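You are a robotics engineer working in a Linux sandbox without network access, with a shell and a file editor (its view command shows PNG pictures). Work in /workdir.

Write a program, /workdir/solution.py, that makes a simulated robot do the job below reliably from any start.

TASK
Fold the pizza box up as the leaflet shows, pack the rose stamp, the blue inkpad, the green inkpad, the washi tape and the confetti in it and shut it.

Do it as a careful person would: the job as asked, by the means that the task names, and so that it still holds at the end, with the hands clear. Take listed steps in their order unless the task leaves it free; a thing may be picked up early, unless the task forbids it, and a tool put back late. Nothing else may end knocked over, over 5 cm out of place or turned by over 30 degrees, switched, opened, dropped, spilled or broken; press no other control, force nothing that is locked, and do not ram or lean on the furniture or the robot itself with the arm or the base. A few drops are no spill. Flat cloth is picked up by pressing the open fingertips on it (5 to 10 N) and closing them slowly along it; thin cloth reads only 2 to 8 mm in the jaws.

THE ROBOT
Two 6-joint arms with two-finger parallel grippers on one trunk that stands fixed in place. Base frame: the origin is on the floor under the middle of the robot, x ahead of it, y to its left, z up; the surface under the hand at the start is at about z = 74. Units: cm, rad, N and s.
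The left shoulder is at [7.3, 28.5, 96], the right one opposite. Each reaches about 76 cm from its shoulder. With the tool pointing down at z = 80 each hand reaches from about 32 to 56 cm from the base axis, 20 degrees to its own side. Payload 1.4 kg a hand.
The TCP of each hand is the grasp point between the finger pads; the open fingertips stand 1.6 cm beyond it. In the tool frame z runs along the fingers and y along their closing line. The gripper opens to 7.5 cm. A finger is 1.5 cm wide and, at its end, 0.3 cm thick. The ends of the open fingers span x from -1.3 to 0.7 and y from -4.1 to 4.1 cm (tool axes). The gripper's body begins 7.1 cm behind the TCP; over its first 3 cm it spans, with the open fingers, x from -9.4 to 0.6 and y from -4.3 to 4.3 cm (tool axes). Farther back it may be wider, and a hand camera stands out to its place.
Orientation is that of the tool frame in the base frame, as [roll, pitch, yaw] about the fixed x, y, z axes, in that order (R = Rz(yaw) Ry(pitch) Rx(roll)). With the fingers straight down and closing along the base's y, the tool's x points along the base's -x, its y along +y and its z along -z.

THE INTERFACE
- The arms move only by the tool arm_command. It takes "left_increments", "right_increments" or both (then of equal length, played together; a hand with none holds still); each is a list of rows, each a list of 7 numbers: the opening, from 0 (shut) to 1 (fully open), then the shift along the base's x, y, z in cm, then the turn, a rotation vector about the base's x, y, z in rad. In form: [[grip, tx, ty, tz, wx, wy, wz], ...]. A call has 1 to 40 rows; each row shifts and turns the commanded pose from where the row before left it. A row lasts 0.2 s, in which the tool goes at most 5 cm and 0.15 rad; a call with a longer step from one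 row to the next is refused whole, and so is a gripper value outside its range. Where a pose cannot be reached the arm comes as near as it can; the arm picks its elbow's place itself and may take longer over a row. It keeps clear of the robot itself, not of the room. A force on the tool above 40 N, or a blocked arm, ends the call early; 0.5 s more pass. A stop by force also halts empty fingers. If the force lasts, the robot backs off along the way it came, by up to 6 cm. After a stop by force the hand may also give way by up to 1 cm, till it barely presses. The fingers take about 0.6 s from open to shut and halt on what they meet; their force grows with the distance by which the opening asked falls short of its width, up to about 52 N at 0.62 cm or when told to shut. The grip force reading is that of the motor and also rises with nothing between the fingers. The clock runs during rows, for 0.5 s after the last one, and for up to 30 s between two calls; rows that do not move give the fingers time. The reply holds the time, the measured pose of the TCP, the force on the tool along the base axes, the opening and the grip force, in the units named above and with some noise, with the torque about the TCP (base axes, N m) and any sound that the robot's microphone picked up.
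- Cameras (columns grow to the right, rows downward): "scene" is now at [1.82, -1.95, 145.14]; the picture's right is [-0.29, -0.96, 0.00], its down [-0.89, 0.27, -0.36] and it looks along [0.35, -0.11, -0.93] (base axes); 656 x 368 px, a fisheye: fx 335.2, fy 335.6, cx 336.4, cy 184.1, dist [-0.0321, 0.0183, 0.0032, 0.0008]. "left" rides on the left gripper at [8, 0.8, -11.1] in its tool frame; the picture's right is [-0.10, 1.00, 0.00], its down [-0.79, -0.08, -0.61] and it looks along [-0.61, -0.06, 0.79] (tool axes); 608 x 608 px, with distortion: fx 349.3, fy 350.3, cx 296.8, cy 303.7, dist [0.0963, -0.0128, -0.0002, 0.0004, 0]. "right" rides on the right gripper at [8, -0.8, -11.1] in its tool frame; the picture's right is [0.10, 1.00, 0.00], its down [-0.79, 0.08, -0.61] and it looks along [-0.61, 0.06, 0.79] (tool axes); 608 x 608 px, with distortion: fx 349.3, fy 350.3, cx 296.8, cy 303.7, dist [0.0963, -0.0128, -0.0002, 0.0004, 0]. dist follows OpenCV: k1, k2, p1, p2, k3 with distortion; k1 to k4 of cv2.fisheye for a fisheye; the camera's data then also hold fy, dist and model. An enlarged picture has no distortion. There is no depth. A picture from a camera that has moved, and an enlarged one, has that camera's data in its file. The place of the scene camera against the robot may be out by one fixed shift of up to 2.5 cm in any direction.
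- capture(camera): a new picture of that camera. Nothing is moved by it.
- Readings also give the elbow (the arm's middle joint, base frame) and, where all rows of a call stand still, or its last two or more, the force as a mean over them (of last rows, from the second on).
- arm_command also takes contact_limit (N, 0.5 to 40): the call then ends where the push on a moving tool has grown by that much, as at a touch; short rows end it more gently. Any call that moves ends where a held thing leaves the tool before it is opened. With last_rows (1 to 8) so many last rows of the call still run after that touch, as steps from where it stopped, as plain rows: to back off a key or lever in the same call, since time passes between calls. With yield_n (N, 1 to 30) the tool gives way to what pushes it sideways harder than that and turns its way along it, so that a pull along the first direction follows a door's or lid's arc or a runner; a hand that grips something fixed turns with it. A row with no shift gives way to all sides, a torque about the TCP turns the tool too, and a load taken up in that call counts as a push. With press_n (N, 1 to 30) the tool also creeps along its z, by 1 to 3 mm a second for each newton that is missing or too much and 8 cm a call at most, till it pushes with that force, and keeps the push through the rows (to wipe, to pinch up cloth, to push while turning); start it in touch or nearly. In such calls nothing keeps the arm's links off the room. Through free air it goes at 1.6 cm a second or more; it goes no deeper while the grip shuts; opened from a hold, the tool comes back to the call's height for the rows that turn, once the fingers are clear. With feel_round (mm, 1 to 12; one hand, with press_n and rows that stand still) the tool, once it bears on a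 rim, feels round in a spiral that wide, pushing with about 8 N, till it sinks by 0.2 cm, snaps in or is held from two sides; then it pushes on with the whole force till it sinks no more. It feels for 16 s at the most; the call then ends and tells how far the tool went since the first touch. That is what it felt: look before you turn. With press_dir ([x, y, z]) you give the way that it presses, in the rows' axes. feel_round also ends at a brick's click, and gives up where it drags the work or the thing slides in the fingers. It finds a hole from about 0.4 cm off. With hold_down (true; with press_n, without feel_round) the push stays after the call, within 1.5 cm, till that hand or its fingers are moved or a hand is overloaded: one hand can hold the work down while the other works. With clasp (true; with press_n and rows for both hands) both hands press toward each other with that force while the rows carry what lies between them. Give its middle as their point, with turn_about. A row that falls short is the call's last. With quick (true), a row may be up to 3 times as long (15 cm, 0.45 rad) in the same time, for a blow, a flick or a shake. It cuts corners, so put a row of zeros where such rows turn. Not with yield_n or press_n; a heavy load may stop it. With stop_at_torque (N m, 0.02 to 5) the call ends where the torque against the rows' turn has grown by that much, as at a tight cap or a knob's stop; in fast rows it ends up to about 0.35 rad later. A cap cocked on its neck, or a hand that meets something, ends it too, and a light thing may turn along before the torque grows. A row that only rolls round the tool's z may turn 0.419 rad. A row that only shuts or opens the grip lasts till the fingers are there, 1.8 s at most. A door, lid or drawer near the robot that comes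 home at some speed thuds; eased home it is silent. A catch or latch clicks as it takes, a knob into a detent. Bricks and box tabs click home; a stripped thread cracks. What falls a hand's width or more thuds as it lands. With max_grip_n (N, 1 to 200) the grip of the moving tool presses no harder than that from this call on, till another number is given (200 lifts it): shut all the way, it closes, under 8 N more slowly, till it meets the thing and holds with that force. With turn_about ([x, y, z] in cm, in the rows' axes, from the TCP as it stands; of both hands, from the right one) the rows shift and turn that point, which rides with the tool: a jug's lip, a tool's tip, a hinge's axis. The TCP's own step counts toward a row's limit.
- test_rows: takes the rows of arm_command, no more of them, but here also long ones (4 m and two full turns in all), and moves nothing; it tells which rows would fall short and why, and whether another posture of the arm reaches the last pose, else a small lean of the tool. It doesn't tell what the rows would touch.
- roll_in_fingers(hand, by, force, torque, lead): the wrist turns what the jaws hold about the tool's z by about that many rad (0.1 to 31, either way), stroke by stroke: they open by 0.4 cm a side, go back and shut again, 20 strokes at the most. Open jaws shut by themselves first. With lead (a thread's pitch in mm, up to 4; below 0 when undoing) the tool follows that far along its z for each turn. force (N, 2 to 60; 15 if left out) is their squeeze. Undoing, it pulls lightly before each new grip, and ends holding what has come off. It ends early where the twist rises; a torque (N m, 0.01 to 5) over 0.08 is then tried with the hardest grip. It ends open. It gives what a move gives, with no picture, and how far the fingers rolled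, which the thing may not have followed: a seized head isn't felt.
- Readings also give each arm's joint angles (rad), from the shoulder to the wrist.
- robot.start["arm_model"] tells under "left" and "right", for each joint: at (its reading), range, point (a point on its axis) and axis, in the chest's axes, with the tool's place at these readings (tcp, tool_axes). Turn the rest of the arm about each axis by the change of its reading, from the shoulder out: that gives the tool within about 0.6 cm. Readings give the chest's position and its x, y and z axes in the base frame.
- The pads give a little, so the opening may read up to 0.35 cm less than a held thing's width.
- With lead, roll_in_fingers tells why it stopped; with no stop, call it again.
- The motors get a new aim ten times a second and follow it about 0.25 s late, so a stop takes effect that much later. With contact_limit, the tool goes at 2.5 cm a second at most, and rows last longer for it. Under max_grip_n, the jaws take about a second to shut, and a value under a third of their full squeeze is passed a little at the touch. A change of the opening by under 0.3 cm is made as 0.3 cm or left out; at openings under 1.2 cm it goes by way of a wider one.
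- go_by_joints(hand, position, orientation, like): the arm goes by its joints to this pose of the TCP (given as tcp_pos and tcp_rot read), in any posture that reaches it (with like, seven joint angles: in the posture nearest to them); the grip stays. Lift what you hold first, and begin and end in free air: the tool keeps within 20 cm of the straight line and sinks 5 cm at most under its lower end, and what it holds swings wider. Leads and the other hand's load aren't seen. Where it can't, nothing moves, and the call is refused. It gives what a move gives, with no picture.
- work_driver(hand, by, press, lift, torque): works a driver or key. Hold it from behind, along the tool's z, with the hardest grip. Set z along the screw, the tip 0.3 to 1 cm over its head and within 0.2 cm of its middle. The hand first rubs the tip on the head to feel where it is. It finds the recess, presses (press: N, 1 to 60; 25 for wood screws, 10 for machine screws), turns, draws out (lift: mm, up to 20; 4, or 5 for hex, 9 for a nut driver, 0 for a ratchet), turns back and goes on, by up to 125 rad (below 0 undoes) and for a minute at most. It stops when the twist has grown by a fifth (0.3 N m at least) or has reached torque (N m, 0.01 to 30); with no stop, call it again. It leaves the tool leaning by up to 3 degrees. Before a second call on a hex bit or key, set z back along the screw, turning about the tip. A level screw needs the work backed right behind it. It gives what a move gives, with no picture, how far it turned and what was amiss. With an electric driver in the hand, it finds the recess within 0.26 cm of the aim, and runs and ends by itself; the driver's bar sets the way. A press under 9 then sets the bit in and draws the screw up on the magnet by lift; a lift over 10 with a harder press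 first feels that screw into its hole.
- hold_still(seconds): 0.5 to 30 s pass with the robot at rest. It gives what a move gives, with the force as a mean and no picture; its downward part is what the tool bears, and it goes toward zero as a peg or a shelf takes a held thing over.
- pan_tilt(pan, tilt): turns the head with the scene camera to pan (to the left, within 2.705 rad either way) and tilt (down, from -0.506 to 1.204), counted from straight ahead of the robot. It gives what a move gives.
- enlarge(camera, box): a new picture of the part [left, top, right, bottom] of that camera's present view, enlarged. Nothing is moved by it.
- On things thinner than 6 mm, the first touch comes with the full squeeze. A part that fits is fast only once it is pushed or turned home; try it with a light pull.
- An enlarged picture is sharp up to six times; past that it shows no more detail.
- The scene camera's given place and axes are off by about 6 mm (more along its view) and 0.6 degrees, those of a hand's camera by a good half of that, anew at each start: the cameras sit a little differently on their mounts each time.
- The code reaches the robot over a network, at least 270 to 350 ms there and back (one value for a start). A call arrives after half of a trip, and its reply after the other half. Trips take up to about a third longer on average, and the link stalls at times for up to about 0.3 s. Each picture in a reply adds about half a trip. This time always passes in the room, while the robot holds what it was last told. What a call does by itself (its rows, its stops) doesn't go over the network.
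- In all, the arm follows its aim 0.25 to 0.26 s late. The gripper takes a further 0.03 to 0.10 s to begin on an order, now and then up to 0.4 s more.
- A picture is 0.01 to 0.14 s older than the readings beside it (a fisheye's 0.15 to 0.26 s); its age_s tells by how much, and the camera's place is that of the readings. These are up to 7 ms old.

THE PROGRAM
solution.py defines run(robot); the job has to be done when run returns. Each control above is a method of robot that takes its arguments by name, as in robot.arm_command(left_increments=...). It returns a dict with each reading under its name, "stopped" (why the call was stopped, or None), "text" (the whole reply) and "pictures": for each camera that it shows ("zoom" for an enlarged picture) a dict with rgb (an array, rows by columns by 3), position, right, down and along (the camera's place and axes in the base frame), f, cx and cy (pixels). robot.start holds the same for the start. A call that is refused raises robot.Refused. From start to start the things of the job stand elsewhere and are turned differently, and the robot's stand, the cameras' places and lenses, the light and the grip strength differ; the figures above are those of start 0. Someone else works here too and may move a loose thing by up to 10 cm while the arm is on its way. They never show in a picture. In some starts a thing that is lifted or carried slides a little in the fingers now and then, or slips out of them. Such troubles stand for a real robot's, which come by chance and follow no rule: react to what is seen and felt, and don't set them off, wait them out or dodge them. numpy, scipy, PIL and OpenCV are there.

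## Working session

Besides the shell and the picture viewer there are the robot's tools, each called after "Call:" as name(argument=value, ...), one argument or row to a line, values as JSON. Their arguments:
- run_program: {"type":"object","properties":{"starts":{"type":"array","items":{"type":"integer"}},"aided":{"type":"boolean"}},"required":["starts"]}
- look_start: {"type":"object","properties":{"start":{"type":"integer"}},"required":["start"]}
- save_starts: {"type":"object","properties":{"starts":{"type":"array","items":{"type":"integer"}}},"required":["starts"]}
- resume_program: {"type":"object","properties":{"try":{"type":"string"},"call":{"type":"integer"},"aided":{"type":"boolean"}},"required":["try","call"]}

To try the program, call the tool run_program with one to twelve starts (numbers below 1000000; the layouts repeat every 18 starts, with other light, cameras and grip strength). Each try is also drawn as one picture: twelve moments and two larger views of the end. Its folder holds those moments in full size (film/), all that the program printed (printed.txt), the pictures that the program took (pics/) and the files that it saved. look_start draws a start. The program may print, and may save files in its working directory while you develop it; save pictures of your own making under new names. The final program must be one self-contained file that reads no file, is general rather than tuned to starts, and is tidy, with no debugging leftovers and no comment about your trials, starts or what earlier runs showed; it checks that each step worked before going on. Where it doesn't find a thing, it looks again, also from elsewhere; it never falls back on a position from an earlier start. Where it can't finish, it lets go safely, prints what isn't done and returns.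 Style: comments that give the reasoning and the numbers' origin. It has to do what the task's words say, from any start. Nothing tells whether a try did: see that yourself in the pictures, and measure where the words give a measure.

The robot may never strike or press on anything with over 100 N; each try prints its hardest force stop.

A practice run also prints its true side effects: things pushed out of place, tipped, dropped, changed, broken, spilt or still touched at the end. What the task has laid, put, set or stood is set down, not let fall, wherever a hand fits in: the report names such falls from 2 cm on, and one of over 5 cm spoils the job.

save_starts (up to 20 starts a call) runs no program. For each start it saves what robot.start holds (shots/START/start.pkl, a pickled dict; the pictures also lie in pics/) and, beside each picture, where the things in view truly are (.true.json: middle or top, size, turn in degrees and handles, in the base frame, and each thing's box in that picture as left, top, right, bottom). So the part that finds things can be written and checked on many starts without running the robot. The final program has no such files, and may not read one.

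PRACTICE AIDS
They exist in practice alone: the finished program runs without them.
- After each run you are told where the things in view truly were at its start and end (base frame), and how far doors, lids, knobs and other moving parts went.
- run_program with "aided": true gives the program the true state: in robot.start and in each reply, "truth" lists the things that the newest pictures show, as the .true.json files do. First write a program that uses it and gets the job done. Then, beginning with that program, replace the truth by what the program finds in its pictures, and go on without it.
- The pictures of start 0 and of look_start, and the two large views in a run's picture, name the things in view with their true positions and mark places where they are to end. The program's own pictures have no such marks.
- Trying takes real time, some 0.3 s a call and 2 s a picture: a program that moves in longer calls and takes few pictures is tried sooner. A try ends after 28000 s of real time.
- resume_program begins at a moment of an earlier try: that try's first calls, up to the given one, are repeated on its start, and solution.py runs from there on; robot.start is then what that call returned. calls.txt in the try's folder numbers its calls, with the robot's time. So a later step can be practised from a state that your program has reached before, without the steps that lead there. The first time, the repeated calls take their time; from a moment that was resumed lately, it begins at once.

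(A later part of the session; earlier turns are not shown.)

```bash
cd /workdir; cat src/k_goods.py
```

```text
# ---------------------------------------------------------------- the goods

# Sizes in cm: width, height, how far down from the top its colour reaches, and the hole of a ring.
# Its colour is a direction from white (degrees, give or take) and a range of distances in the plane
# of log(red / green) and log(blue / green), with the table's colour taken as grey.
Good = namedtuple("Good", "name square width height coloured hole hue give strength")
GOODS = (
    Good("rose stamp", True, 4.0, 2.0, 2.0, 0.0, -59, 19, (0.1, 0.4)),
    Good("blue inkpad", True, 3.2, 1.9, 1.0, 0.0, 122, 26, (0.12, 2.0)),
    Good("green inkpad", True, 3.2, 1.9, 1.0, 0.0, -150, 22, (0.15, 2.0)),
    Good("washi tape", False, 4.2, 1.8, 1.8, 2.7, 17, 15, (0.18, 0.72)),
    Good("confetti", False, 3.6, 2.0, 0.8, 0.0, -83, 16, (0.3, 1.2)),
)
WHITE = 0.08

# Where one of the goods stands: the middle of its underside, and its turn (rad).
Sighting = namedtuple("Sighting", "foot yaw score")


def footprint(good, yaw=0.0, width=None):
    """Points round one of the goods, from its middle."""
    angles = np.arange(24) * math.pi / 12
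    ring = np.c_[np.cos(angles), np.sin(angles), np.zeros(24)]
    if good.square:
        ring /= np.abs(ring).max(1, keepdims=True)
    return ring @ turn(yaw * UP).T * (width or good.width) / 2


def good_points(good, sighting):
    """Points on the top and round the waist of one of the goods."""
    ring = sighting.foot + footprint(good, sighting.yaw)
    top = np.vstack([ring, (ring[::3] + sighting.foot) / 2, sighting.foot]) + good.height * UP
    return np.vstack([top, ring + good.height / 2 * UP])


def likeness(good, tone):
    """From 0 to 1, how much these colours, as shares of the table's, are that of one of the goods."""
    red, green, blue = np.moveaxis(np.log(tone + 0.02), -1, 0)
    tint = (red - green - WHITE + 1j * (blue - green)) * np.exp(-1j * math.radians(good.hue))
    low, high = good.strength
    margins = ((good.give - np.abs(np.angle(tint, deg=True))) / 6, (np.abs(tint) - low) / 0.05, (high - np.abs(tint)) / 0.08)
    return np.clip(0.5 + np.minimum.reduce(margins), 0, 1)


def find_good(good, view, table, shape, middle, reach, cell):
    """Look for one of the goods within some reach of a point on the level on which it may stand.

    The picture is laid flat on the level of its top. The best place is where its outline, with the
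    sides that this camera sees, holds most of its colour and has least of it round about."""
    steps = np.arange(-reach - 4, reach + 4.01, cell)
    top = np.asarray(middle) + good.height * UP
    grid = top + corners(steps, steps, (0,))
    pixels = view.project(grid).reshape(len(steps), -1, 2)
    open_to_view = (shape.hits(view.p, grid).min(1) > -0.3) & (table.lookup(table.inside, grid) > 1)
    shown = view.shows(pixels) & open_to_view.reshape(len(steps), -1)
    flat = cv2.remap(cv2.GaussianBlur(view.rgb, (0, 0), 0.8), pixels.astype(np.float32), None, cv2.INTER_LINEAR)
    like = (likeness(good, flat / table.colour(view)) * shown).astype(np.float32)
    half = int(4 / cell)

    def stencil(points):
        rays = points - view.p
        level = (view.p + rays * (top[2] - view.p[2]) / rays[:, 2:] - top)[:, 1::-1] / cell + half
        hull = cv2.convexHull(np.round(8 * level + 3.5).astype(np.int32))
        return cv2.resize(cv2.fillConvexPoly(np.zeros((16 * half + 8,) * 2, np.float32), hull, 1), (2 * half + 1,) * 2,
                          interpolation=cv2.INTER_AREA)

    def prism(yaw, width):
        ring = top + footprint(good, yaw, width)
        return stencil(np.vstack([ring, ring - good.coloured * UP]))

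    def mean_in(mask):
        """What is hidden counts for nothing, but a glimpse can't stand for the whole."""
        seen = cv2.filter2D(shown.astype(np.float32), -1, mask, borderType=cv2.BORDER_CONSTANT)
        return cv2.filter2D(like, -1, mask, borderType=cv2.BORDER_CONSTANT) / np.maximum(seen, 0.7 * mask.sum())

    best = Sighting(None, 0.0, -np.inf)
    for yaw in np.radians(np.arange(0, 90, 30 * cell)) if good.square else [0.0]:
        body = prism(yaw, good.width) - (stencil(top + footprint(good, 0, good.hole)) if good.hole else 0)
        score = (mean_in(body) - mean_in(prism(yaw, good.width + 1.4) - body))[half:-half, half:-half]
        row, column = np.unravel_index(score.argmax(), score.shape)
        if score.max() > best.score:
            best = Sighting(middle + np.array([steps[half + row], steps[half + column], 0]), yaw, float(score.max()))
    return best


class Packer(Closer):
    """Sets the goods down in the box, side by side."""

    # For each of the goods: its place (u, v), and whether the jaws close along u there. So laid out
    # they are 1 cm or more apart and from the wings and flap, and each has room for the fingers.
    BERTHS = dict(zip(GOODS, ((-0.3, 3.0, True), (-4.9, 2.5, False), (-4.9, -2.3, False), (0.6, -2.4, True), (4.8, 1.2, False))))
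    CARRY = 6.8  # the walls are 5.2 cm high
    FOUND = 0.3  # the goods score 0.5 to 0.95, the pink shirt and all else under 0.25

    def __init__(self, robot):
        super().__init__(robot)
        self.stock = {}

    def in_frame(self, points):
        """The u and v of these points."""
        return ((points - in_box(self.belief.place, 0, 0)) @ turn(self.belief.place[2] * UP))[..., :2]

    def is_inside(self, points, margin=0.0):
        """Whether all these points lie over the box's bottom, so far from its side walls and front."""
        u, v = self.in_frame(np.atleast_2d(points)).T
        return (np.abs(u) < 8.05 - margin).all() and (v > margin - 6.4).all() and (v < 7).all()

    def on_floor(self, point):
        """The point under another on the box's bottom, on the tray or on the table."""
        on_tray = self.table.lookup(self.table.free, [point])[0] < -1
        return np.array([*point[:2], TABLE + (CARD if self.is_inside(point) else TRAY_FLOOR if on_tray else 0)])

    def sight(self, good, view, near, reach):
        """Find one of the goods roughly, then to a millimetre; None if it isn't there."""
        shape = self.belief.shape()
        rough = find_good(good, view, self.table, shape, self.on_floor(near), reach, CELL)
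        found = find_good(good, view, self.table, shape, self.on_floor(rough.foot), 1.2, 0.1)
        return found if found.score > self.FOUND else None

    def take_stock(self):
        """Look from the head for all the goods, and then more closely."""
        self.inspect()
        view, middle = self.overview(), np.array([45.0, 0, TABLE])
        rough = {good: find_good(good, view, self.table, self.belief.shape(), middle, 42, CELL) for good in GOODS}
        rough = {good: found.foot for good, found in rough.items() if found.score > self.FOUND - 0.1}
        view = self.close_up(np.vstack([foot + corners((-8, 8), (-8, 8), (0,)) for foot in [middle, *rough.values()]]))
        self.belief.camera(view, "scene", self.posture)
        self.stock = {good: found for good, foot in rough.items() if (found := self.sight(good, view, foot, 1))}
        self.note("stock", *[(good.name[:5], found.foot[:2], found.score) for good, found in self.stock.items()])

    def seek(self, good):
        """The box may hide a thing from the head, so the hands look round it and into it."""
        for hand, roll in (("right", 0), ("left", 0), ("right", 70), ("left", -70), ("right", -70), ("left", 70)):
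            self.look_round(hand, roll)
            view = self.picture(hand)
            self.belief.camera(view, hand, self.posture)
            found = self.sight(good, view, in_box(self.belief.place, 0, 0), 30)
            self.park(hand)
            if found:
                self.stock[good] = found
                return
        raise Trouble(f"the {good.name} is not to be seen")

    def is_packed(self, good, margin):
        found = self.stock.get(good)
        return found is not None and self.is_inside(found.foot + footprint(good, found.yaw), margin)

    @staticmethod
    def beside(foot, heading, lean, gap, height=0.4):
        """The fingers' ends are on both sides of a thing, so far over its foot. The camera's side
        points to a heading (rad), and the hand leans that way."""
        camera = turn(heading * UP)[:, 0]
        tip = foot + (height + 0.6 * abs(sin(lean))) * UP - 0.6 * sin(lean) * camera
        return Pose(tip, axes(-cos(lean) * UP - sin(lean) * camera, camera), gap)

    def plan(self, good):
        """The hand and its lean, its heading at the pick, and its place (u, v) and heading in the box."""
        place, found = self.belief.place, self.stock[good]
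        others = np.vstack([NOTHING] + [good_points(*entry) for entry in self.stock.items() if entry[0] != good])
        card = self.belief.shape().points()
        near = np.vstack([others, card[card[:, 2] > TABLE + 1.5]])
        self.clutter = self.table.points[self.table.points[:, 2] > TABLE + 3]

        def ease(hand, foot, heading, lean, slack):
            pose = self.beside(foot, heading, lean, good.width + slack)
            return min(self.ease(hand, [pose, raised(pose, self.CARRY)]), clearance(*pose[:3], near) / 5)

        @lru_cache(maxsize=None)
        def pick(hand, lean):
            headings = found.yaw + np.radians(np.arange(0, 360, 90 if good.square else 30))
            return max((ease(hand, found.foot, heading, lean, 2), heading) for heading in headings)

        def free(spot):
            ring = in_box(place, *spot) + footprint(good, place[2], good.width + 1)
            polygon = ring[:, :2].astype(np.float32)
            return self.is_inside(ring, 0.5) and all(cv2.pointPolygonTest(polygon, tuple(p), False) < 0 for p in others[:, :2])

        *berth, along_u = self.BERTHS[good]
        spots = sorted(berth + corners(*[np.arange(-15, 16) * 0.7] * 2, (0,))[:, :2], key=lambda s: np.linalg.norm(s - berth))
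        ways = ((90, -90), (0, 180))[::1 if along_u else -1]
        hands = ("right", "left") if self.belief.angle("lid") < 22 else ("right",)  # the left can't cross a raised lid
        options = [(hand, lean, spot, math.radians(heading)) for headings in ways for spot in list(filter(free, spots))[:20] or [berth]
                   for lean in (0, -12, 12, -24, 24, -32, 32) for hand in hands for heading in headings]
        hand, lean, spot, heading = first_good(options, lambda o: min(
            pick(*o[:2])[0] / 2, ease(o[0], in_box(place, *o[2], CARD), place[2] + o[3], o[1], 0.8)), 0.04)
        self.clutter = np.vstack([self.clutter, others])
        self.note("plan", good.name, hand, lean, spot, math.degrees(heading), pick(hand, lean), LAST_EASE[0])
        return hand, lean, pick(hand, lean)[1], spot, heading

    def pick_up(self, good, hand, lean, heading):
        """Look at one of the goods from just above, feel for the level on which it stands, and lift it."""
        def pose(found, gap, height):
            spin = (found.yaw - heading + math.pi / 4) % (math.pi / 2) - math.pi / 4 if good.square else 0
            return self.beside(found.foot, heading + spin, lean, gap, height)

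        def sight():
            view.p, view.R = camera
            self.belief.camera(view, hand, postures)
            found = self.sight(good, view, self.stock[good].foot, 4)
            if found is None or np.linalg.norm(found.foot - self.stock[good].foot) > 3:
                raise Trouble(f"the {good.name} is no longer where it was")
            self.note("sight", found.foot - self.stock[good].foot, math.degrees(found.yaw), found.score)
            return found

        wide = good.width + 2
        self.travel(hand, pose(self.stock[good], WIDE, 6), squeeze=40)
        self.trim(hand)
        view = self.picture(hand)
        camera, postures = (view.p, view.R), dict(self.posture)
        found = sight()
        self.move(hand, pose(found, wide, 3.4), step=2)
        self.land(hand, pose(found, wide, 0)._replace(force=-4 * UP))
        self.move(hand, pose(found, wide, 0.5))
        found = sight()  # the same picture tells more now that its height is known
        self.move(hand, pose(found, wide, 0.4), hold=1)
        gap = self.grip(hand, 0, 15, hold=6)
        self.note("grip", gap)
        if gap < 1.5:
            raise Trouble(f"the jaws missed the {good.name}")
        self.carrying = True
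        self.move(hand, pose(found, 0, 1.4), pose(found, 0, 0.4 + self.CARRY), step=2)

    def put_down(self, good, hand, lean, spot, heading):
        """Carry the thing over the walls, lower it till the bottom bears it and only then let go."""
        def pose(gap, height):
            return self.beside(in_box(self.belief.place, *spot, CARD), self.belief.place[2] + heading, lean, gap, height)

        self.hover(hand, lambda: pose(0, 0.4 + self.CARRY), squeeze=15)
        width = self.posture[hand].gap
        if width < 1.5:
            raise Trouble(f"the {good.name} has slipped out")
        self.move(hand, pose(0, 1.6), step=1.5)
        self.move(hand, pose(0, 0.4)._replace(force=-2 * UP), step=0.4, hold=1)
        off = self.pose(hand).tip - pose(0, 0.4).tip
        self.note("down", off, width)
        if off[2] > 1.2:
            raise Trouble(f"the {good.name} has come down on something")
        self.carrying = False
        self.move(hand, pose(0, 0.3 + off[2]))
        self.move(hand, pose(width + 0.9, 0.3 + off[2]), hold=4)
        self.move(hand, pose(width + 0.9, 0.4 + self.CARRY), step=2)
        self.belief.loosen(0.3, 1)

    def pack(self):
        """Pack the goods in their order, looking each time at where they all are."""
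        self.map_table()
        tries = dict.fromkeys(GOODS, 0)
        while True:
            self.take_stock()
            # One that lies in the way of a wing or the flap is moved, but that isn't worth many tries.
            good = next((good for good in GOODS if not self.is_packed(good, 0.5 if tries[good] < 3 else -0.5)), None)
            if good is None:
                self.clutter = self.table.points
                return
            tries[good] += 1
            if tries[good] > 8:
                raise GiveUp(f"the {good.name} can't be packed")
            try:
                self.settle(*self.NEAR_GOODS)
                if good not in self.stock:
                    self.seek(good)
                hand, lean, heading, *berth = self.plan(good)
                self.pick_up(good, hand, lean, heading)
                self.put_down(good, hand, lean, *berth)
            except Trouble as trouble:
                self.carrying = False
                self.recover(trouble)
```

```bash
cd /workdir; for k in 4 5 6 7 11 13 15; do echo "## $k"; sed -n '/===== shut/,$p' runs/088_start$k/log.txt | grep -v "swing\|style\|held\|touch" | cut -c1-150; done | head -170
```

```text
## 4
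1596/697 ===== shut | back=30 flap=44 lid=-0 [38.9 7.9 -3] z74.1
1636/716 watch 0 [88.79 51.86 43.12] [38.58 8.16 -0.02] [[4.95 9.26] [-0.38 4.37]] | back=90 flap=43 lid=50 [38.3 6.6 -3] z74.1
1638/718 watch 8.14 [89.2 62.06 45.77] [38.47 7.79 0.01] [[5.94 8.47] [0.21 4.29]] | back=90 flap=43 lid=60 [38.1 5.8 -1] z74.1
1644/720 guide [1.36 8.58] | back=85 flap=97 lid=69 [38.2 6.2 0] z74.1
1645/721 tuck 64 [1.74 7.77] [[6.03 8.01] [0.09 4.21]] | back=86 flap=111 lid=72 [38.2 6.2 0] z74.1
1647/722 tuck 69 [1.72 7.07] [[6.3 7.63] [0.17 4.34]] | back=87 flap=118 lid=74 [38.2 6.2 0] z74.1
1648/723 tuck 76 [1.47 6.32] [[6.71 7.1] [0.43 4.46]] | back=90 flap=123 lid=74 [38.2 6.2 0] z74.1
1650/724 tuck 82 [0.4 5.6] [[6.68 6.39] [0.28 4.45]] | back=89 flap=96 lid=82 [38.2 6.1 -1] z74.1
1652/726 red 0.02 | back=89 flap=95 lid=83 [38.2 6.1 -1] z74.1
1654/727 pressed 0.5 0.97 | back=88 flap=94 lid=84 [38.2 6.1 -1] z74.1
1656/728 pressed 2 0.68 | back=87 flap=94 lid=88 [38.2 6.1 -1] z74.1
1658/729 pressed 3.5 0.01 | back=88 flap=94 lid=94 [38 6.3 0] z74.1
   see#128 scene False [133 277 29] {'back': -38} [0.5 1.5 0.5]
   see#129 scene False [127 317 8] {'back': -38} [0.5 1.5 0.5]
   see#130 scene False [112 380 -27] {'back': -43} [0.5 1.5 0.5]
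   see#131 scene False [109 396 -37] {'back': -60} [0.5 1.5 0.5]
1664/737 lid is [86.48 93.99 92] | back=88 flap=94 lid=94 [38 6.3 0] z74.1
1664/738 red 0.01 | back=88 flap=94 lid=94 [38 6.3 0] z74.1
the box is folded, packed and shut
1664/738 END | back=88 flap=94 lid=94 [38 6.3 0] z74.1
## 5
1416/630 ===== shut | back=30 flap=43 lid=-0 [39.6 6.9 -3] z74.1
1453/649 watch 0 [88.63 53.69 42.19] [38.41 6.25 -0.03] [[4.97 9.24] [-0.36 4.34]] | back=90 flap=42 lid=52 [39.3 5.6 -3] z74.1
1456/651 watch 6.31 [88.73 59.34 41.95] [38.29 5.12 -0.03] [[5.2 8.73] [-0.45 4.39]] | back=90 flap=42 lid=57 [39 4.6 -3] z74.1
1461/653 guide [1.56 8.79] | back=86 flap=86 lid=68 [39 5 -3] z74.1
1463/654 tuck 64 [1.7 7.77] [[5.59 7.66] [-0.44 4.02]] | back=86 flap=92 lid=75 [39 5 -3] z74.1
1464/655 tuck 69 [1.32 6.98] [[5.92 7.59] [-0.22 4.34]] | back=90 flap=97 lid=71 [39 5 -3] z74.1
1466/656 tuck 76 [0.96 6.4] [[6.22 7.51] [-0.06 4.92]] | back=90 flap=98 lid=70 [39.2 4.7 -3] z74.1
1467/657 tuck 82 [0.47 6.02] [[6.51 7.49] [0.12 5.58]] | back=90 flap=97 lid=70 [39.4 4.5 -3] z74.1
1469/659 red -0.01 | back=90 flap=97 lid=70 [39.4 4.5 -3] z74.1
1471/660 pressed 0.5 2.26 | back=90 flap=97 lid=70 [39.5 4.3 -3] z74.1
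1473/661 pressed 2 2.16 | back=90 flap=97 lid=70 [39.5 4.3 -3] z74.1
1478/662 tuck 64 [1.33 6.63] [[6.67 8.47] [0.84 4.52]] | back=90 flap=115 lid=62 [39.3 3.8 -3] z74.1
1479/663 tuck 69 [1.5 6.36] [[7.04 8.23] [1.06 4.7]] | back=90 flap=123 lid=64 [39.3 3.4 -4] z74.1
1481/664 tuck 76 [1.43 5.82] [[7.57 7.85] [1.38 5.04]] | back=90 flap=129 lid=67 [39.3 2.9 -4] z74.1
1482/665 tuck 82 [0.44 5.43] [[7.35 6.74] [1.01 4.7]] | back=87 flap=118 lid=82 [39.3 3.1 -4] z74.1
1484/667 red 0.43 | back=87 flap=94 lid=82 [39.4 3.1 -4] z74.1
   see#114 right True [73 157 14] {'lid': -20, 'flap': -52} [-0.8 1.4 0.9]
1487/669 watch 6.97 [89.22 61.88 41.15] [38.48 4.51 -0.05] [[5.76 8.23] [0 4.06]] | back=87 flap=93 lid=82 [39.3 3.1 -4] z74.1
1493/671 guide [2.06 8.56] | back=87 flap=93 lid=82 [39.3 3.1 -4] z74.1
1494/672 tuck 64 [2.6 8.11] [[6.62 8.08] [0.82 4.03]] | back=87 flap=93 lid=82 [39.3 3.1 -4] z74.1
1496/673 tuck 69 [2.65 7.75] [[6.84 7.56] [0.82 4.04]] | back=87 flap=93 lid=82 [39.3 2.9 -4] z74.1
1497/674 tuck 76 [2.5 7.37] [[7.17 6.84] [0.95 4.01]] | back=87 flap=93 lid=84 [39.3 2.9 -4] z74.1
1499/675 tuck 82 [1.21 6.34] [[6.79 6.01] [0.4 3.98]] | back=87 flap=90 lid=89 [39.3 3 -4] z74.1
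1500/677 red 0.43 | back=87 flap=90 lid=89 [39.3 2.9 -4] z74.1
   see#115 right True [60 117 15] {'lid': -6} [-0.7 1.4 0.7]
1503/679 watch 5.09 [90.87 83.24 44.78] [38.59 4.32 -0.06] [[6.1 8.5] [0.47 4.09]] | back=87 flap=90 lid=89 [39.3 2.9 -4] z74.1
   see#116 right True [64 121 18] {'lid': -6} [-0.7 1.3 0.6]
1505/681 watch -8 [90.49 83.76 44.89] [38.72 4.17 -0.06] [[5.23 9.56] [0.41 3.99]] | back=87 flap=90 lid=89 [39.4 2.9 -4] z74.1
1508/683 watch -8 [87.67 85.84 45.86] [38.72 3.65 -0.06] [[4.83 9.5] [0.01 3.93]] | back=87 flap=90 lid=89 [39.4 2.9 -4] z74.1
1510/685 watch -8 [87.65 85.54 48.92] [38.73 3.3 -0.04] [[4.81 9.43] [-0.02 3.87]] | back=87 flap=90 lid=89 [39.3 2.6 -3] z74.1
1517/687 guide [1.9 8.18] | back=87 flap=93 lid=84 [39.7 2.8 -3] z74.1
1518/688 tuck 64 [2.67 7.75] [[5.57 9.2] [0.48 3.98]] | back=87 flap=93 lid=84 [39.6 2.2 -1] z74.1
1520/689 tuck 69 [2.67 7.38] [[5.95 8.83] [0.55 4.04]] | back=87 flap=93 lid=84 [39.6 2.1 0] z74.1
1521/690 tuck 76 [2.65 7.21] [[6.39 8.15] [0.63 4.01]] | back=87 flap=92 lid=85 [39.6 2.1 0] z74.1
1523/691 tuck 82 [1.49 6.34] [[6.22 7.26] [0.12 3.86]] | back=87 flap=90 lid=89 [39.6 2 0] z74.1
1524/693 red 0.45 | back=87 flap=90 lid=90 [39.6 2 0] z74.1
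   see#119 right True [67 120 20] {'lid': -6} [-1.1 1.2 -0.1]
1527/695 watch -8 [90.33 83.78 48.98] [38.53 3.18 -0] [[5.12 9.5] [0.33 3.91]] | back=87 flap=90 lid=90 [39.6 2 0] z74.1
   see#120 right True [71 120 25] {'lid': -6} [-0.8 1.2 0.7]
1529/697 watch -8 [90.31 83.9 46.9] [38.81 3.17 0.01] [[5.2 9.48] [0.4 3.91]] | back=87 flap=90 lid=90 [39.6 2 0] z74.1
   see#121 right True [74 120 29] {'lid': -5} [-0.7 1.1 1.1]
1531/699 watch -8 [89.96 84.28 46.25] [38.92 3.13 0.02] [[5.25 9.46] [0.41 3.9]] | back=87 flap=90 lid=90 [39.6 2 0] z74.1
   see#122 right True [78 118 33] {'lid': -6} [-0.7 1.1 1.5]
1534/701 watch -8 [90.28 84.05 45.81] [38.95 3.09 0.03] [[5.25 9.48] [0.43 3.92]] | back=87 flap=90 lid=90 [39.6 2 0] z74.1
1540/703 guide [0.85 7.35] | back=90 flap=94 lid=87 [40 2.4 1] z75.5
1542/704 tuck 64 [1.48 7.46] [[4.64 8.57] [-0.69 3.57]] | back=90 flap=94 lid=87 [40.2 2.8 3] z76
1543/705 tuck 69 [1.51 6.96] [[4.81 8.06] [-0.83 3.56]] | back=90 flap=94 lid=87 [40.4 3.1 5] z75.7
1545/706 tuck 76 [1.37 6.15] [[5.17 7.39] [-0.82 3.6]] | back=90 flap=94 lid=87 [40.1 3.3 3] z75.1
1547/707 tuck 82 [1.17 6.01] [[5.77 7.05] [-0.4 3.78]] | back=87 flap=94 lid=80 [40.1 2.9 3] z74.1
1549/709 red 0 | back=87 flap=94 lid=80 [40.1 2.8 3] z74.1
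1551/710 pressed 0.5 0.73 | back=87 flap=94 lid=89 [40.2 2.4 3] z74.1
1553/711 pressed 2 0.5 | back=88 flap=94 lid=90 [40.2 2.4 3] z74.1
1554/712 pressed 3.5 -0.05 | back=88 flap=94 lid=95 [40.2 2.5 3] z74.1
   see#125 scene False [103 266 3]  [-1.3 0.6 -2.5]
   see#126 scene False [106 290 -4]  [-1.3 0.6 -2.5]
   see#127 scene False [112 385 -31]  [-1.3 0.6 -2.5]
   see#128 scene False [109 406 -40]  [-1.3 0.6 -2.5]
1561/720 lid is [86.58 95.05 92] | back=88 flap=94 lid=95 [40.2 2.5 4] z74.1
1561/721 red 0.03 | back=88 flap=94 lid=95 [40.2 2.5 4] z74.1
the box is folded, packed and shut
1561/721 END | back=88 flap=94 lid=95 [40.2 2.5 4] z74.1
## 6
1429/636 ===== shut | back=29 flap=43 lid=-0 [38.1 7.6 -1] z74.1
1467/655 watch 0 [88.98 51.24 42.4] [38.56 5.78 -0.03] [[4.64 9.28] [-0.65 4.34]] | back=90 flap=42 lid=50 [37.7 6.2 -1] z74.1
1469/657 watch 8.76 [89.09 62.65 44.3] [38.63 5.17 -0.04] [[5.86 8.35] [0.1 4.23]] | back=90 flap=42 lid=60 [37.5 4.9 -1] z74.1
1474/659 guide [1.42 8.8] | back=85 flap=94 lid=69 [37.5 5.3 -1] z74.1
1476/660 tuck 64 [1.63 7.82] [[5.92 7.98] [0.01 4.13]] | back=86 flap=105 lid=72 [37.6 5.3 -1] z74.1
1477/661 tuck 69 [1.55 7.12] [[6.13 7.51] [0.03 4.15]] | back=86 flap=110 lid=75 [37.6 5.3 -1] z74.1
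1479/662 tuck 76 [1.23 6.26] [[6.71 7.03] [0.46 4.32]] | back=90 flap=117 lid=75 [37.6 5.2 -1] z74.1
1480/663 tuck 82 [0.46 5.77] [[6.61 6.15] [0.21 4.23]] | back=87 flap=92 lid=87 [37.6 5.1 -1] z74.1
1482/665 red 0.01 | back=87 flap=92 lid=87 [37.6 5.1 -1] z74.1
1484/666 pressed 0.5 0.83 | back=87 flap=92 lid=87 [37.6 5.1 -1] z74.1
1486/667 pressed 2 0.46 | back=87 flap=92 lid=90 [37.6 5.2 -1] z74.1
1488/668 pressed 3.5 0.1 | back=88 flap=92 lid=93 [37.5 5.3 -1] z74.1
   see#117 scene False [127 294 19]  [1.1 -0.1 -1.2]
   see#118 scene False [131 361 -1]  [1.1 -0.1 -1.2]
   see#119 scene False [120 360 -12]  [1.1 -0.1 -1.2]
   see#120 scene False [124 384 -19]  [1.1 -0.1 -1.2]
1494/676 lid is [86.68 93.4 92] | back=88 flap=92 lid=93 [37.5 5.3 -1] z74.1
1494/677 red -0.01 | back=88 flap=92 lid=93 [37.5 5.3 -1] z74.1
the box is folded, packed and shut
1494/677 END | back=88 flap=92 lid=93 [37.5 5.3 -1] z74.1
## 7
1696/746 ===== shut | back=30 flap=43 lid=-0 [38.9 6.5 -3] z74.1
   see#132 right True [130 223 43] {'earBR': -5} [-0.2 1.4 0.9]
1734/765 watch 0 [89.02 49.87 43.01] [38.33 6.49 -0] [[4.85 9.54] [-0.34 4.49]] | back=90 flap=42 lid=49 [38.5 5.1 -1] z74.1
   see#133 right True [108 174 39] {'earBR': -5} [-0.1 1.3 0.6]
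1737/767 watch 10.13 [88.87 60.36 43.79] [38.24 5.32 0.01] [[5.37 8.66] [-0.34 4.53]] | back=90 flap=42 lid=59 [38.3 4 0] z74.1
1742/769 guide [1.47 8.41] | back=85 flap=89 lid=70 [38.3 4.5 0] z74.1
1743/770 tuck 64 [1.68 7.45] [[5.65 7.6] [-0.42 4.14]] | back=87 flap=99 lid=75 [38.3 4.6 0] z74.1
1745/771 tuck 69 [1.49 6.88] [[5.84 7.1] [-0.38 4.16]] | back=87 flap=94 lid=80 [38.3 4.6 0] z74.1
1746/772 tuck 76 [1.27 6.16] [[6.04 6.27] [-0.34 4.11]] | back=87 flap=92 lid=87 [38.3 4.5 0] z74.1
1748/773 tuck 82 [0.75 5.98] [[6.62 5.76] [0.21 4.17]] | back=88 flap=88 lid=91 [38.2 3.9 0] z74.1
1750/775 red 0 | back=88 flap=88 lid=91 [38.2 3.9 0] z74.1
1752/776 pressed 0.5 0.58 | back=88 flap=88 lid=91 [38.2 3.9 0] z74.1
1753/777 pressed 2 0.41 | back=88 flap=88 lid=91 [38.2 3.9 0] z74.1
1755/778 pressed 3.5 0.25 | back=88 flap=88 lid=92 [38.2 3.9 0] z74.1
   see#136 scene False [129 281 21]  [0 1.4 0.6]
   see#137 scene False [125 265 22]  [0 1.4 0.6]
   see#138 scene False [118 395 -28]  [0 1.4 0.6]
   see#139 scene False [106 407 -44]  [0 1.4 0.6]
1761/786 lid is [86.98 92.45 92] | back=88 flap=88 lid=92 [38.2 3.9 0] z74.1
1761/787 red -0.01 | back=88 flap=88 lid=92 [38.2 3.9 0] z74.1
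the box is folded, packed and shut
1761/787 END | back=88 flap=88 lid=92 [38.2 3.9 0] z74.1
## 11
1551/672 ===== shut | flap=44 lid=-0 back=29 [38.3 8.4 0] z74.1
1590/691 watch 0 [88.6 51.23 44.01] [38.38 6.6 -0.03] [[4.48 8.98] [-0.94 4.18]] | flap=43 lid=50 back=90 [37.9 7.2 0] z74.1
1593/693 watch 8.77 [88.76 61.78 43.15] [38.1 5.34 -0.03] [[4.85 8.12] [-1.01 4.16]] | flap=43 lid=60 back=90 [37.7 6.1 0] z74.1
1598/695 guide [1.44 8.55] | flap=75 lid=70 back=85 [37.7 6.9 0] z74.1
1600/696 tuck 64 [1.53 7.58] [[5.44 7.68] [-0.64 4.14]] | flap=87 lid=72 back=90 [37.7 6.9 0] z74.1
1602/697 tuck 69 [1.43 7.42] [[5.54 7.53] [-0.66 4.43]] | flap=88 lid=71 back=90 [37.7 6.8 0] z74.1
1603/698 tuck 76 [1.06 6.73] [[5.57 7.46] [-0.79 5.07]] | flap=88 lid=71 back=90 [37.7 6.7 0] z74.1
1605/699 tuck 82 [0.53 6.23] [[5.8 7.39] [-0.64 5.66]] | flap=85 lid=72 back=90 [37.8 6.6 0] z74.1
1607/701 red 0.48 | flap=48 lid=82 back=90 [37.8 6.5 0] z74.1
   see#121 right True [103 138 54] {'flap': 5} [0.3 -0.6 -1.6]
1609/703 watch 6.98 [89.33 66.74 53.51] [37.77 5.15 -0.03] [[5.7 7.92] [-0.14 3.86]] | flap=48 lid=68 back=89 [37.5 5.8 0] z74.1
   see#122 right True [110 172 48] {'lid': -5} [0.2 -0.7 -1.4]
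1612/705 watch 0.24 [88.89 59.47 46.96] [37.61 4.72 -0.02] [[5.07 8.73] [-0.41 4.01]] | flap=48 lid=65 back=85 [37.4 5.4 0] z74.1
1618/707 guide [1.67 8.37] | flap=98 lid=67 back=85 [37.4 5.4 1] z74.1
1619/708 tuck 64 [2.04 7.8] [[5.49 8.2] [-0.24 3.92]] | flap=108 lid=70 back=85 [37.4 5.4 1] z74.1
1620/709 tuck 69 [1.93 7.11] [[5.8 7.69] [-0.18 3.93]] | flap=110 lid=74 back=86 [37.4 5.5 0] z74.1
1622/710 tuck 76 [1.56 6.24] [[6.06 7.08] [-0.17 4.07]] | flap=107 lid=79 back=86 [37.4 5.5 0] z74.1
1624/711 tuck 82 [0.86 6.04] [[6.06 6.28] [-0.32 3.96]] | flap=92 lid=86 back=87 [37.4 5.5 0] z74.1
1626/713 red -0.02 | flap=92 lid=86 back=87 [37.4 5.5 0] z74.1
1628/714 pressed 0.5 0.46 | flap=92 lid=90 back=88 [37.4 5.5 0] z74.1
1630/715 pressed 2 0.25 | flap=92 lid=92 back=88 [37.4 5.5 0] z74.1
1631/716 pressed 3.5 -0.04 | flap=92 lid=94 back=88 [37.3 5.6 0] z74.1
   see#125 scene False [143 277 44]  [0.3 -0.9 -1.4]
   see#126 scene False [142 331 24]  [0.3 -0.9 -1.4]
   see#127 scene False [117 347 -6]  [0.3 -0.9 -1.4]
   see#128 scene False [118 407 -26]  [0.3 -0.9 -1.4]
1638/724 lid is [86.05 95.12 92] | flap=92 lid=94 back=88 [37.3 5.6 0] z74.1
1638/725 red -0.02 | flap=92 lid=94 back=88 [37.3 5.6 0] z74.1
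the box is folded, packed and shut
1638/725 END | flap=92 lid=94 back=88 [37.3 5.6 0] z74.1
## 13
1362/618 ===== shut | back=30 flap=43 lid=-0 [38.9 7.3 -2] z74.1
1398/637 watch 0 [88.82 53.03 42.73] [38.11 6.32 -0.02] [[4.95 9.21] [-0.37 4.3]] | back=90 flap=42 lid=51 [38.6 6 0] z74.1
1401/639 watch 6.97 [89.32 60.66 44.28] [37.99 5.82 0.02] [[5.85 8.62] [0.2 4.3]] | back=90 flap=42 lid=58 [38.4 5 4] z74.1
1406/641 guide [1.25 8.8] | back=85 flap=96 lid=68 [38.3 5.3 4] z74.1
1407/642 tuck 64 [1.54 7.78] [[6.11 8.05] [0.2 4.21]] | back=86 flap=108 lid=71 [38.3 5.3 4] z74.1
1409/643 tuck 69 [1.5 7.08] [[6.34 7.67] [0.24 4.33]] | back=87 flap=114 lid=74 [38.3 5.2 4] z74.1
1410/644 tuck 76 [1.23 6.35] [[6.75 7.19] [0.48 4.53]] | back=90 flap=118 lid=74 [38.3 5.2 4] z74.1
1412/645 tuck 82 [0.32 5.78] [[6.69 6.16] [0.29 4.24]] | back=88 flap=92 lid=86 [38.3 5.2 3] z74.1
1414/647 red 0.27 | back=88 flap=92 lid=86 [38.3 5.2 3] z74.1
1415/648 pressed 0.5 0.84 | back=87 flap=91 lid=87 [38.3 5.2 3] z74.1
1417/649 pressed 2 0.56 | back=87 flap=91 lid=89 [38.3 5.2 3] z74.1
```

```bash
cd /workdir; grep -h -A3 " lift " runs/088_start{4,5,9}/log.txt | grep -v "^--\|see#\|settle\|style" | cut -c1-130 | head -70
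```

```text
70/32 lift 6.45 [[1.11 -0.18] [-5.34 -0.37]] 40 0 | sideL=-0 sideR=0 [37 21.1 8] z74.1
72/33 lifted 5.3 | sideL=0 sideR=6 [36.9 21.2 8] z74.1
79/37 angle sideR 6.86 | sideL=0 sideR=6 [36.9 21.1 8] z74.1
96/43 lift 6.16 [[0.86 -0.18] [-5.29 -0.37]] 40 0 | sideL=0 sideR=6 [37.2 21.2 9] z74.1
99/44 lifted 5.1 | sideL=0 sideR=12 [36.7 21.2 9] z74.1
105/48 angle sideR 12.03 | sideL=0 sideR=12 [36.7 21.2 9] z74.1
123/54 lift 6.34 [[1.05 -0.19] [-5.29 -0.39]] 40 0 | sideL=0 sideR=12 [37.1 21.2 9] z74.1
125/55 lifted 5.16 | sideL=0 sideR=17 [35.9 21.3 9] z74.1
132/59 angle sideR 16.42 | sideL=0 sideR=17 [35.9 21.2 9] z74.1
149/65 lift 6.1 [[0.88 -0.16] [-5.22 -0.35]] 40 0 | sideL=0 sideR=17 [36.3 21.3 9] z74.1
152/66 lifted 4.88 | sideL=0 sideR=21 [35 21.3 8] z74.1
159/70 angle sideR 20.14 | sideL=0 sideR=21 [35 21.3 8] z74.1
333/153 lift 5.62 [[0.06 -0.04] [-5.56 -0.22]] 40 0 | sideL=1 sideR=77 [38 21.1 3] z74.1
336/154 lifted 4.62 | sideL=8 sideR=77 [38.1 21 3] z74.1
344/158 angle sideL 8.49 | sideL=8 sideR=77 [38.2 21 4] z74.1
363/164 lift 5.66 [[0.29 -0.03] [-5.37 -0.2]] 40 0 | sideL=8 sideR=77 [37.9 21 3] z74.1
365/165 lifted 4.68 | sideL=44 sideR=77 [38.4 21 4] z74.1
373/169 angle sideL 17.94 | sideL=17 sideR=77 [38.5 21 4] z74.1
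392/175 lift 5.4 [[0.16 -0.02] [-5.24 -0.18]] 40 0 | sideL=18 sideR=77 [38.2 20.9 4] z74.1
394/176 lifted 4.54 | sideL=58 sideR=77 [38.5 20.9 4] z74.1
403/180 angle sideL 26.74 | sideL=26 sideR=77 [38.6 20.9 4] z74.1
827/347 lift 5.79 [[0.51 -0.05] [-5.28 -0.22]] 40 0 | back=-0 flap=0 wingL=0 lid=0 wingR=0 [37.8 13.4 0] z74.1
830/348 lifted 4.67 | back=-0 flap=6 wingL=0 lid=-0 wingR=0 [37.8 13.4 0] z74.1
836/352 angle flap 6.19 | back=0 flap=6 wingL=0 lid=-0 wingR=0 [37.8 13.4 0] z74.1
852/358 lift 5.62 [[0.46 -0.05] [-5.15 -0.21]] 40 0 | back=-0 flap=7 wingL=0 lid=0 wingR=0 [37.9 14 0] z74.1
854/359 lifted 4.65 | back=-0 flap=10 wingL=0 lid=0 wingR=0 [37.9 13.6 0] z74.1
860/363 angle flap 9.62 | back=-0 flap=10 wingL=0 lid=0 wingR=0 [37.9 13.5 0] z74.1
877/369 lift 5.64 [[0.52 -0.06] [-5.12 -0.23]] 40 0 | back=-0 flap=10 wingL=0 lid=0 wingR=0 [37.9 14.2 0] z74.1
880/370 lifted 4.37 | back=-0 flap=17 wingL=1 lid=-0 wingR=0 [37.9 13.8 0] z74.1
886/374 angle flap 15.64 | back=-0 flap=17 wingL=1 lid=0 wingR=0 [37.9 13.8 0] z74.1
902/380 lift 5.56 [[0.44 -0.04] [-5.12 -0.22]] 40 0 | back=-0 flap=17 wingL=1 lid=-0 wingR=0 [38 14.5 0] z74.1
905/381 lifted 4.45 | back=-0 flap=54 wingL=1 lid=-0 wingR=0 [38 14 0] z74.1
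911/385 angle flap 19.89 | back=0 flap=24 wingL=1 lid=-0 wingR=0 [38 13.9 0] z74.1
911/385 angle wingL 0.2 | back=0 flap=24 wingL=1 lid=-0 wingR=0 [38 13.9 0] z74.1
929/391 lift 4.85 [[-0.05 -0.01] [-4.9 -0.16]] 40 0 | back=-0 flap=24 wingL=1 lid=0 wingR=0 [37.7 13.9 0] z74.1
931/392 lifted 3.82 | back=-0 flap=24 wingL=11 lid=0 wingR=0 [37.8 13.9 0] z74.1
940/396 angle wingL 10.27 | back=-0 flap=24 wingL=11 lid=0 wingR=0 [37.8 13.9 0] z74.1
958/402 lift 4.71 [[-0.13 -0.01] [-4.83 -0.16]] 40 0 | back=-0 flap=24 wingL=11 lid=0 wingR=0 [37.5 13.9 0] z74.1
960/403 lifted 3.94 | back=-0 flap=24 wingL=50 lid=0 wingR=0 [37.6 13.8 0] z74.1
969/407 angle wingL 21.16 | back=-0 flap=24 wingL=22 lid=0 wingR=0 [37.6 13.8 0] z74.1
1126/473 lift 5.98 [[0.88 -0.15] [-5.1 -0.39]] 40 0 | back=-0 flap=24 wingL=85 lid=0 wingR=1 [38.5 12.7 0] z74.1
1128/474 lifted 4.99 | back=-0 flap=24 wingL=85 lid=0 wingR=11 [38.3 12.7 0] z74.1
1135/478 angle wingR 12.03 | back=-0 flap=24 wingL=85 lid=0 wingR=11 [38.3 12.7 0] z74.1
1152/484 lift 5.73 [[0.75 -0.12] [-4.98 -0.35]] 40 0 | back=-0 flap=24 wingL=85 lid=0 wingR=11 [38.9 12.7 0] z74.1
1154/485 lifted 4.59 | back=-0 flap=23 wingL=85 lid=0 wingR=20 [38.6 12.6 1] z74.1
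1161/489 angle wingR 19.1 | back=-0 flap=23 wingL=85 lid=0 wingR=20 [38.6 12.6 1] z74.1
67/32 lift 6.36 [[1.04 -0.18] [-5.31 -0.4]] 40 0 | sideL=-0 sideR=0 [37.4 19.5 4] z74.1
69/33 lifted 5.29 | sideL=0 sideR=3 [37.3 19.5 4] z74.1
76/37 angle sideR 3.23 | sideL=0 sideR=3 [37.4 19.5 4] z74.1
93/43 lift 6.4 [[1.06 -0.16] [-5.34 -0.38]] 40 0 | sideL=0 sideR=3 [37.8 19.5 4] z74.1
95/44 lifted 5.22 | sideL=0 sideR=5 [37.9 19.5 4] z74.1
101/48 angle sideR 5.71 | sideL=0 sideR=5 [37.9 19.5 4] z74.1
118/54 lift 6.22 [[0.82 -0.2] [-5.39 -0.43]] 40 0 | sideL=0 sideR=5 [38.4 19.4 4] z74.1
120/55 lifted 5.25 | sideL=0 sideR=11 [37.9 19.5 4] z74.1
127/59 angle sideR 11.42 | sideL=0 sideR=11 [38 19.5 4] z74.1
144/65 lift 6.14 [[0.91 -0.19] [-5.23 -0.42]] 40 0 | sideL=0 sideR=11 [38.4 19.4 4] z74.1
147/66 lifted 4.88 | sideL=0 sideR=19 [37.5 19.6 4] z74.1
154/70 angle sideR 18.25 | sideL=0 sideR=19 [37.6 19.5 4] z74.1
272/126 lift 6.07 [[0.58 -0.02] [-5.49 -0.2]] 40 0 | sideL=1 sideR=78 [40.8 17.7 -3] z74.1
274/127 lifted 5.22 | sideL=12 sideR=78 [40.9 17.7 -3] z74.1
282/131 angle sideL 12.45 | sideL=12 sideR=78 [40.8 17.7 -3] z74.1
300/137 lift 5.96 [[0.5 -0.05] [-5.46 -0.22]] 40 0 | sideL=12 sideR=78 [40.6 17.7 -3] z74.1
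303/138 lifted 4.77 | sideL=44 sideR=78 [41.3 17.7 -3] z74.1
311/142 angle sideL 20.84 | sideL=21 sideR=78 [41.4 17.7 -3] z74.1
689/292 lift 5.62 [[0.41 -0.19] [-5.21 -0.36]] 40 0 | back=-0 flap=0 wingL=0 lid=-0 wingR=0 [42.1 18.2 -3] z74.1
692/293 lifted 4.51 | back=-0 flap=4 wingL=0 lid=-0 wingR=0 [42.1 18.2 -3] z74.1
698/297 angle flap 4.8 | back=0 flap=4 wingL=0 lid=-0 wingR=0 [42.1 18.1 -3] z74.1
714/303 lift 5.62 [[0.48 -0.18] [-5.14 -0.34]] 40 0 | back=-0 flap=9 wingL=0 lid=-0 wingR=0 [42.1 18.8 -4] z74.1
716/304 lifted 4.7 | back=-0 flap=12 wingL=0 lid=0 wingR=0 [42.1 18.4 -4] z74.1
722/308 angle flap 11.42 | back=-0 flap=12 wingL=0 lid=0 wingR=0 [42.1 18.4 -4] z74.1
```

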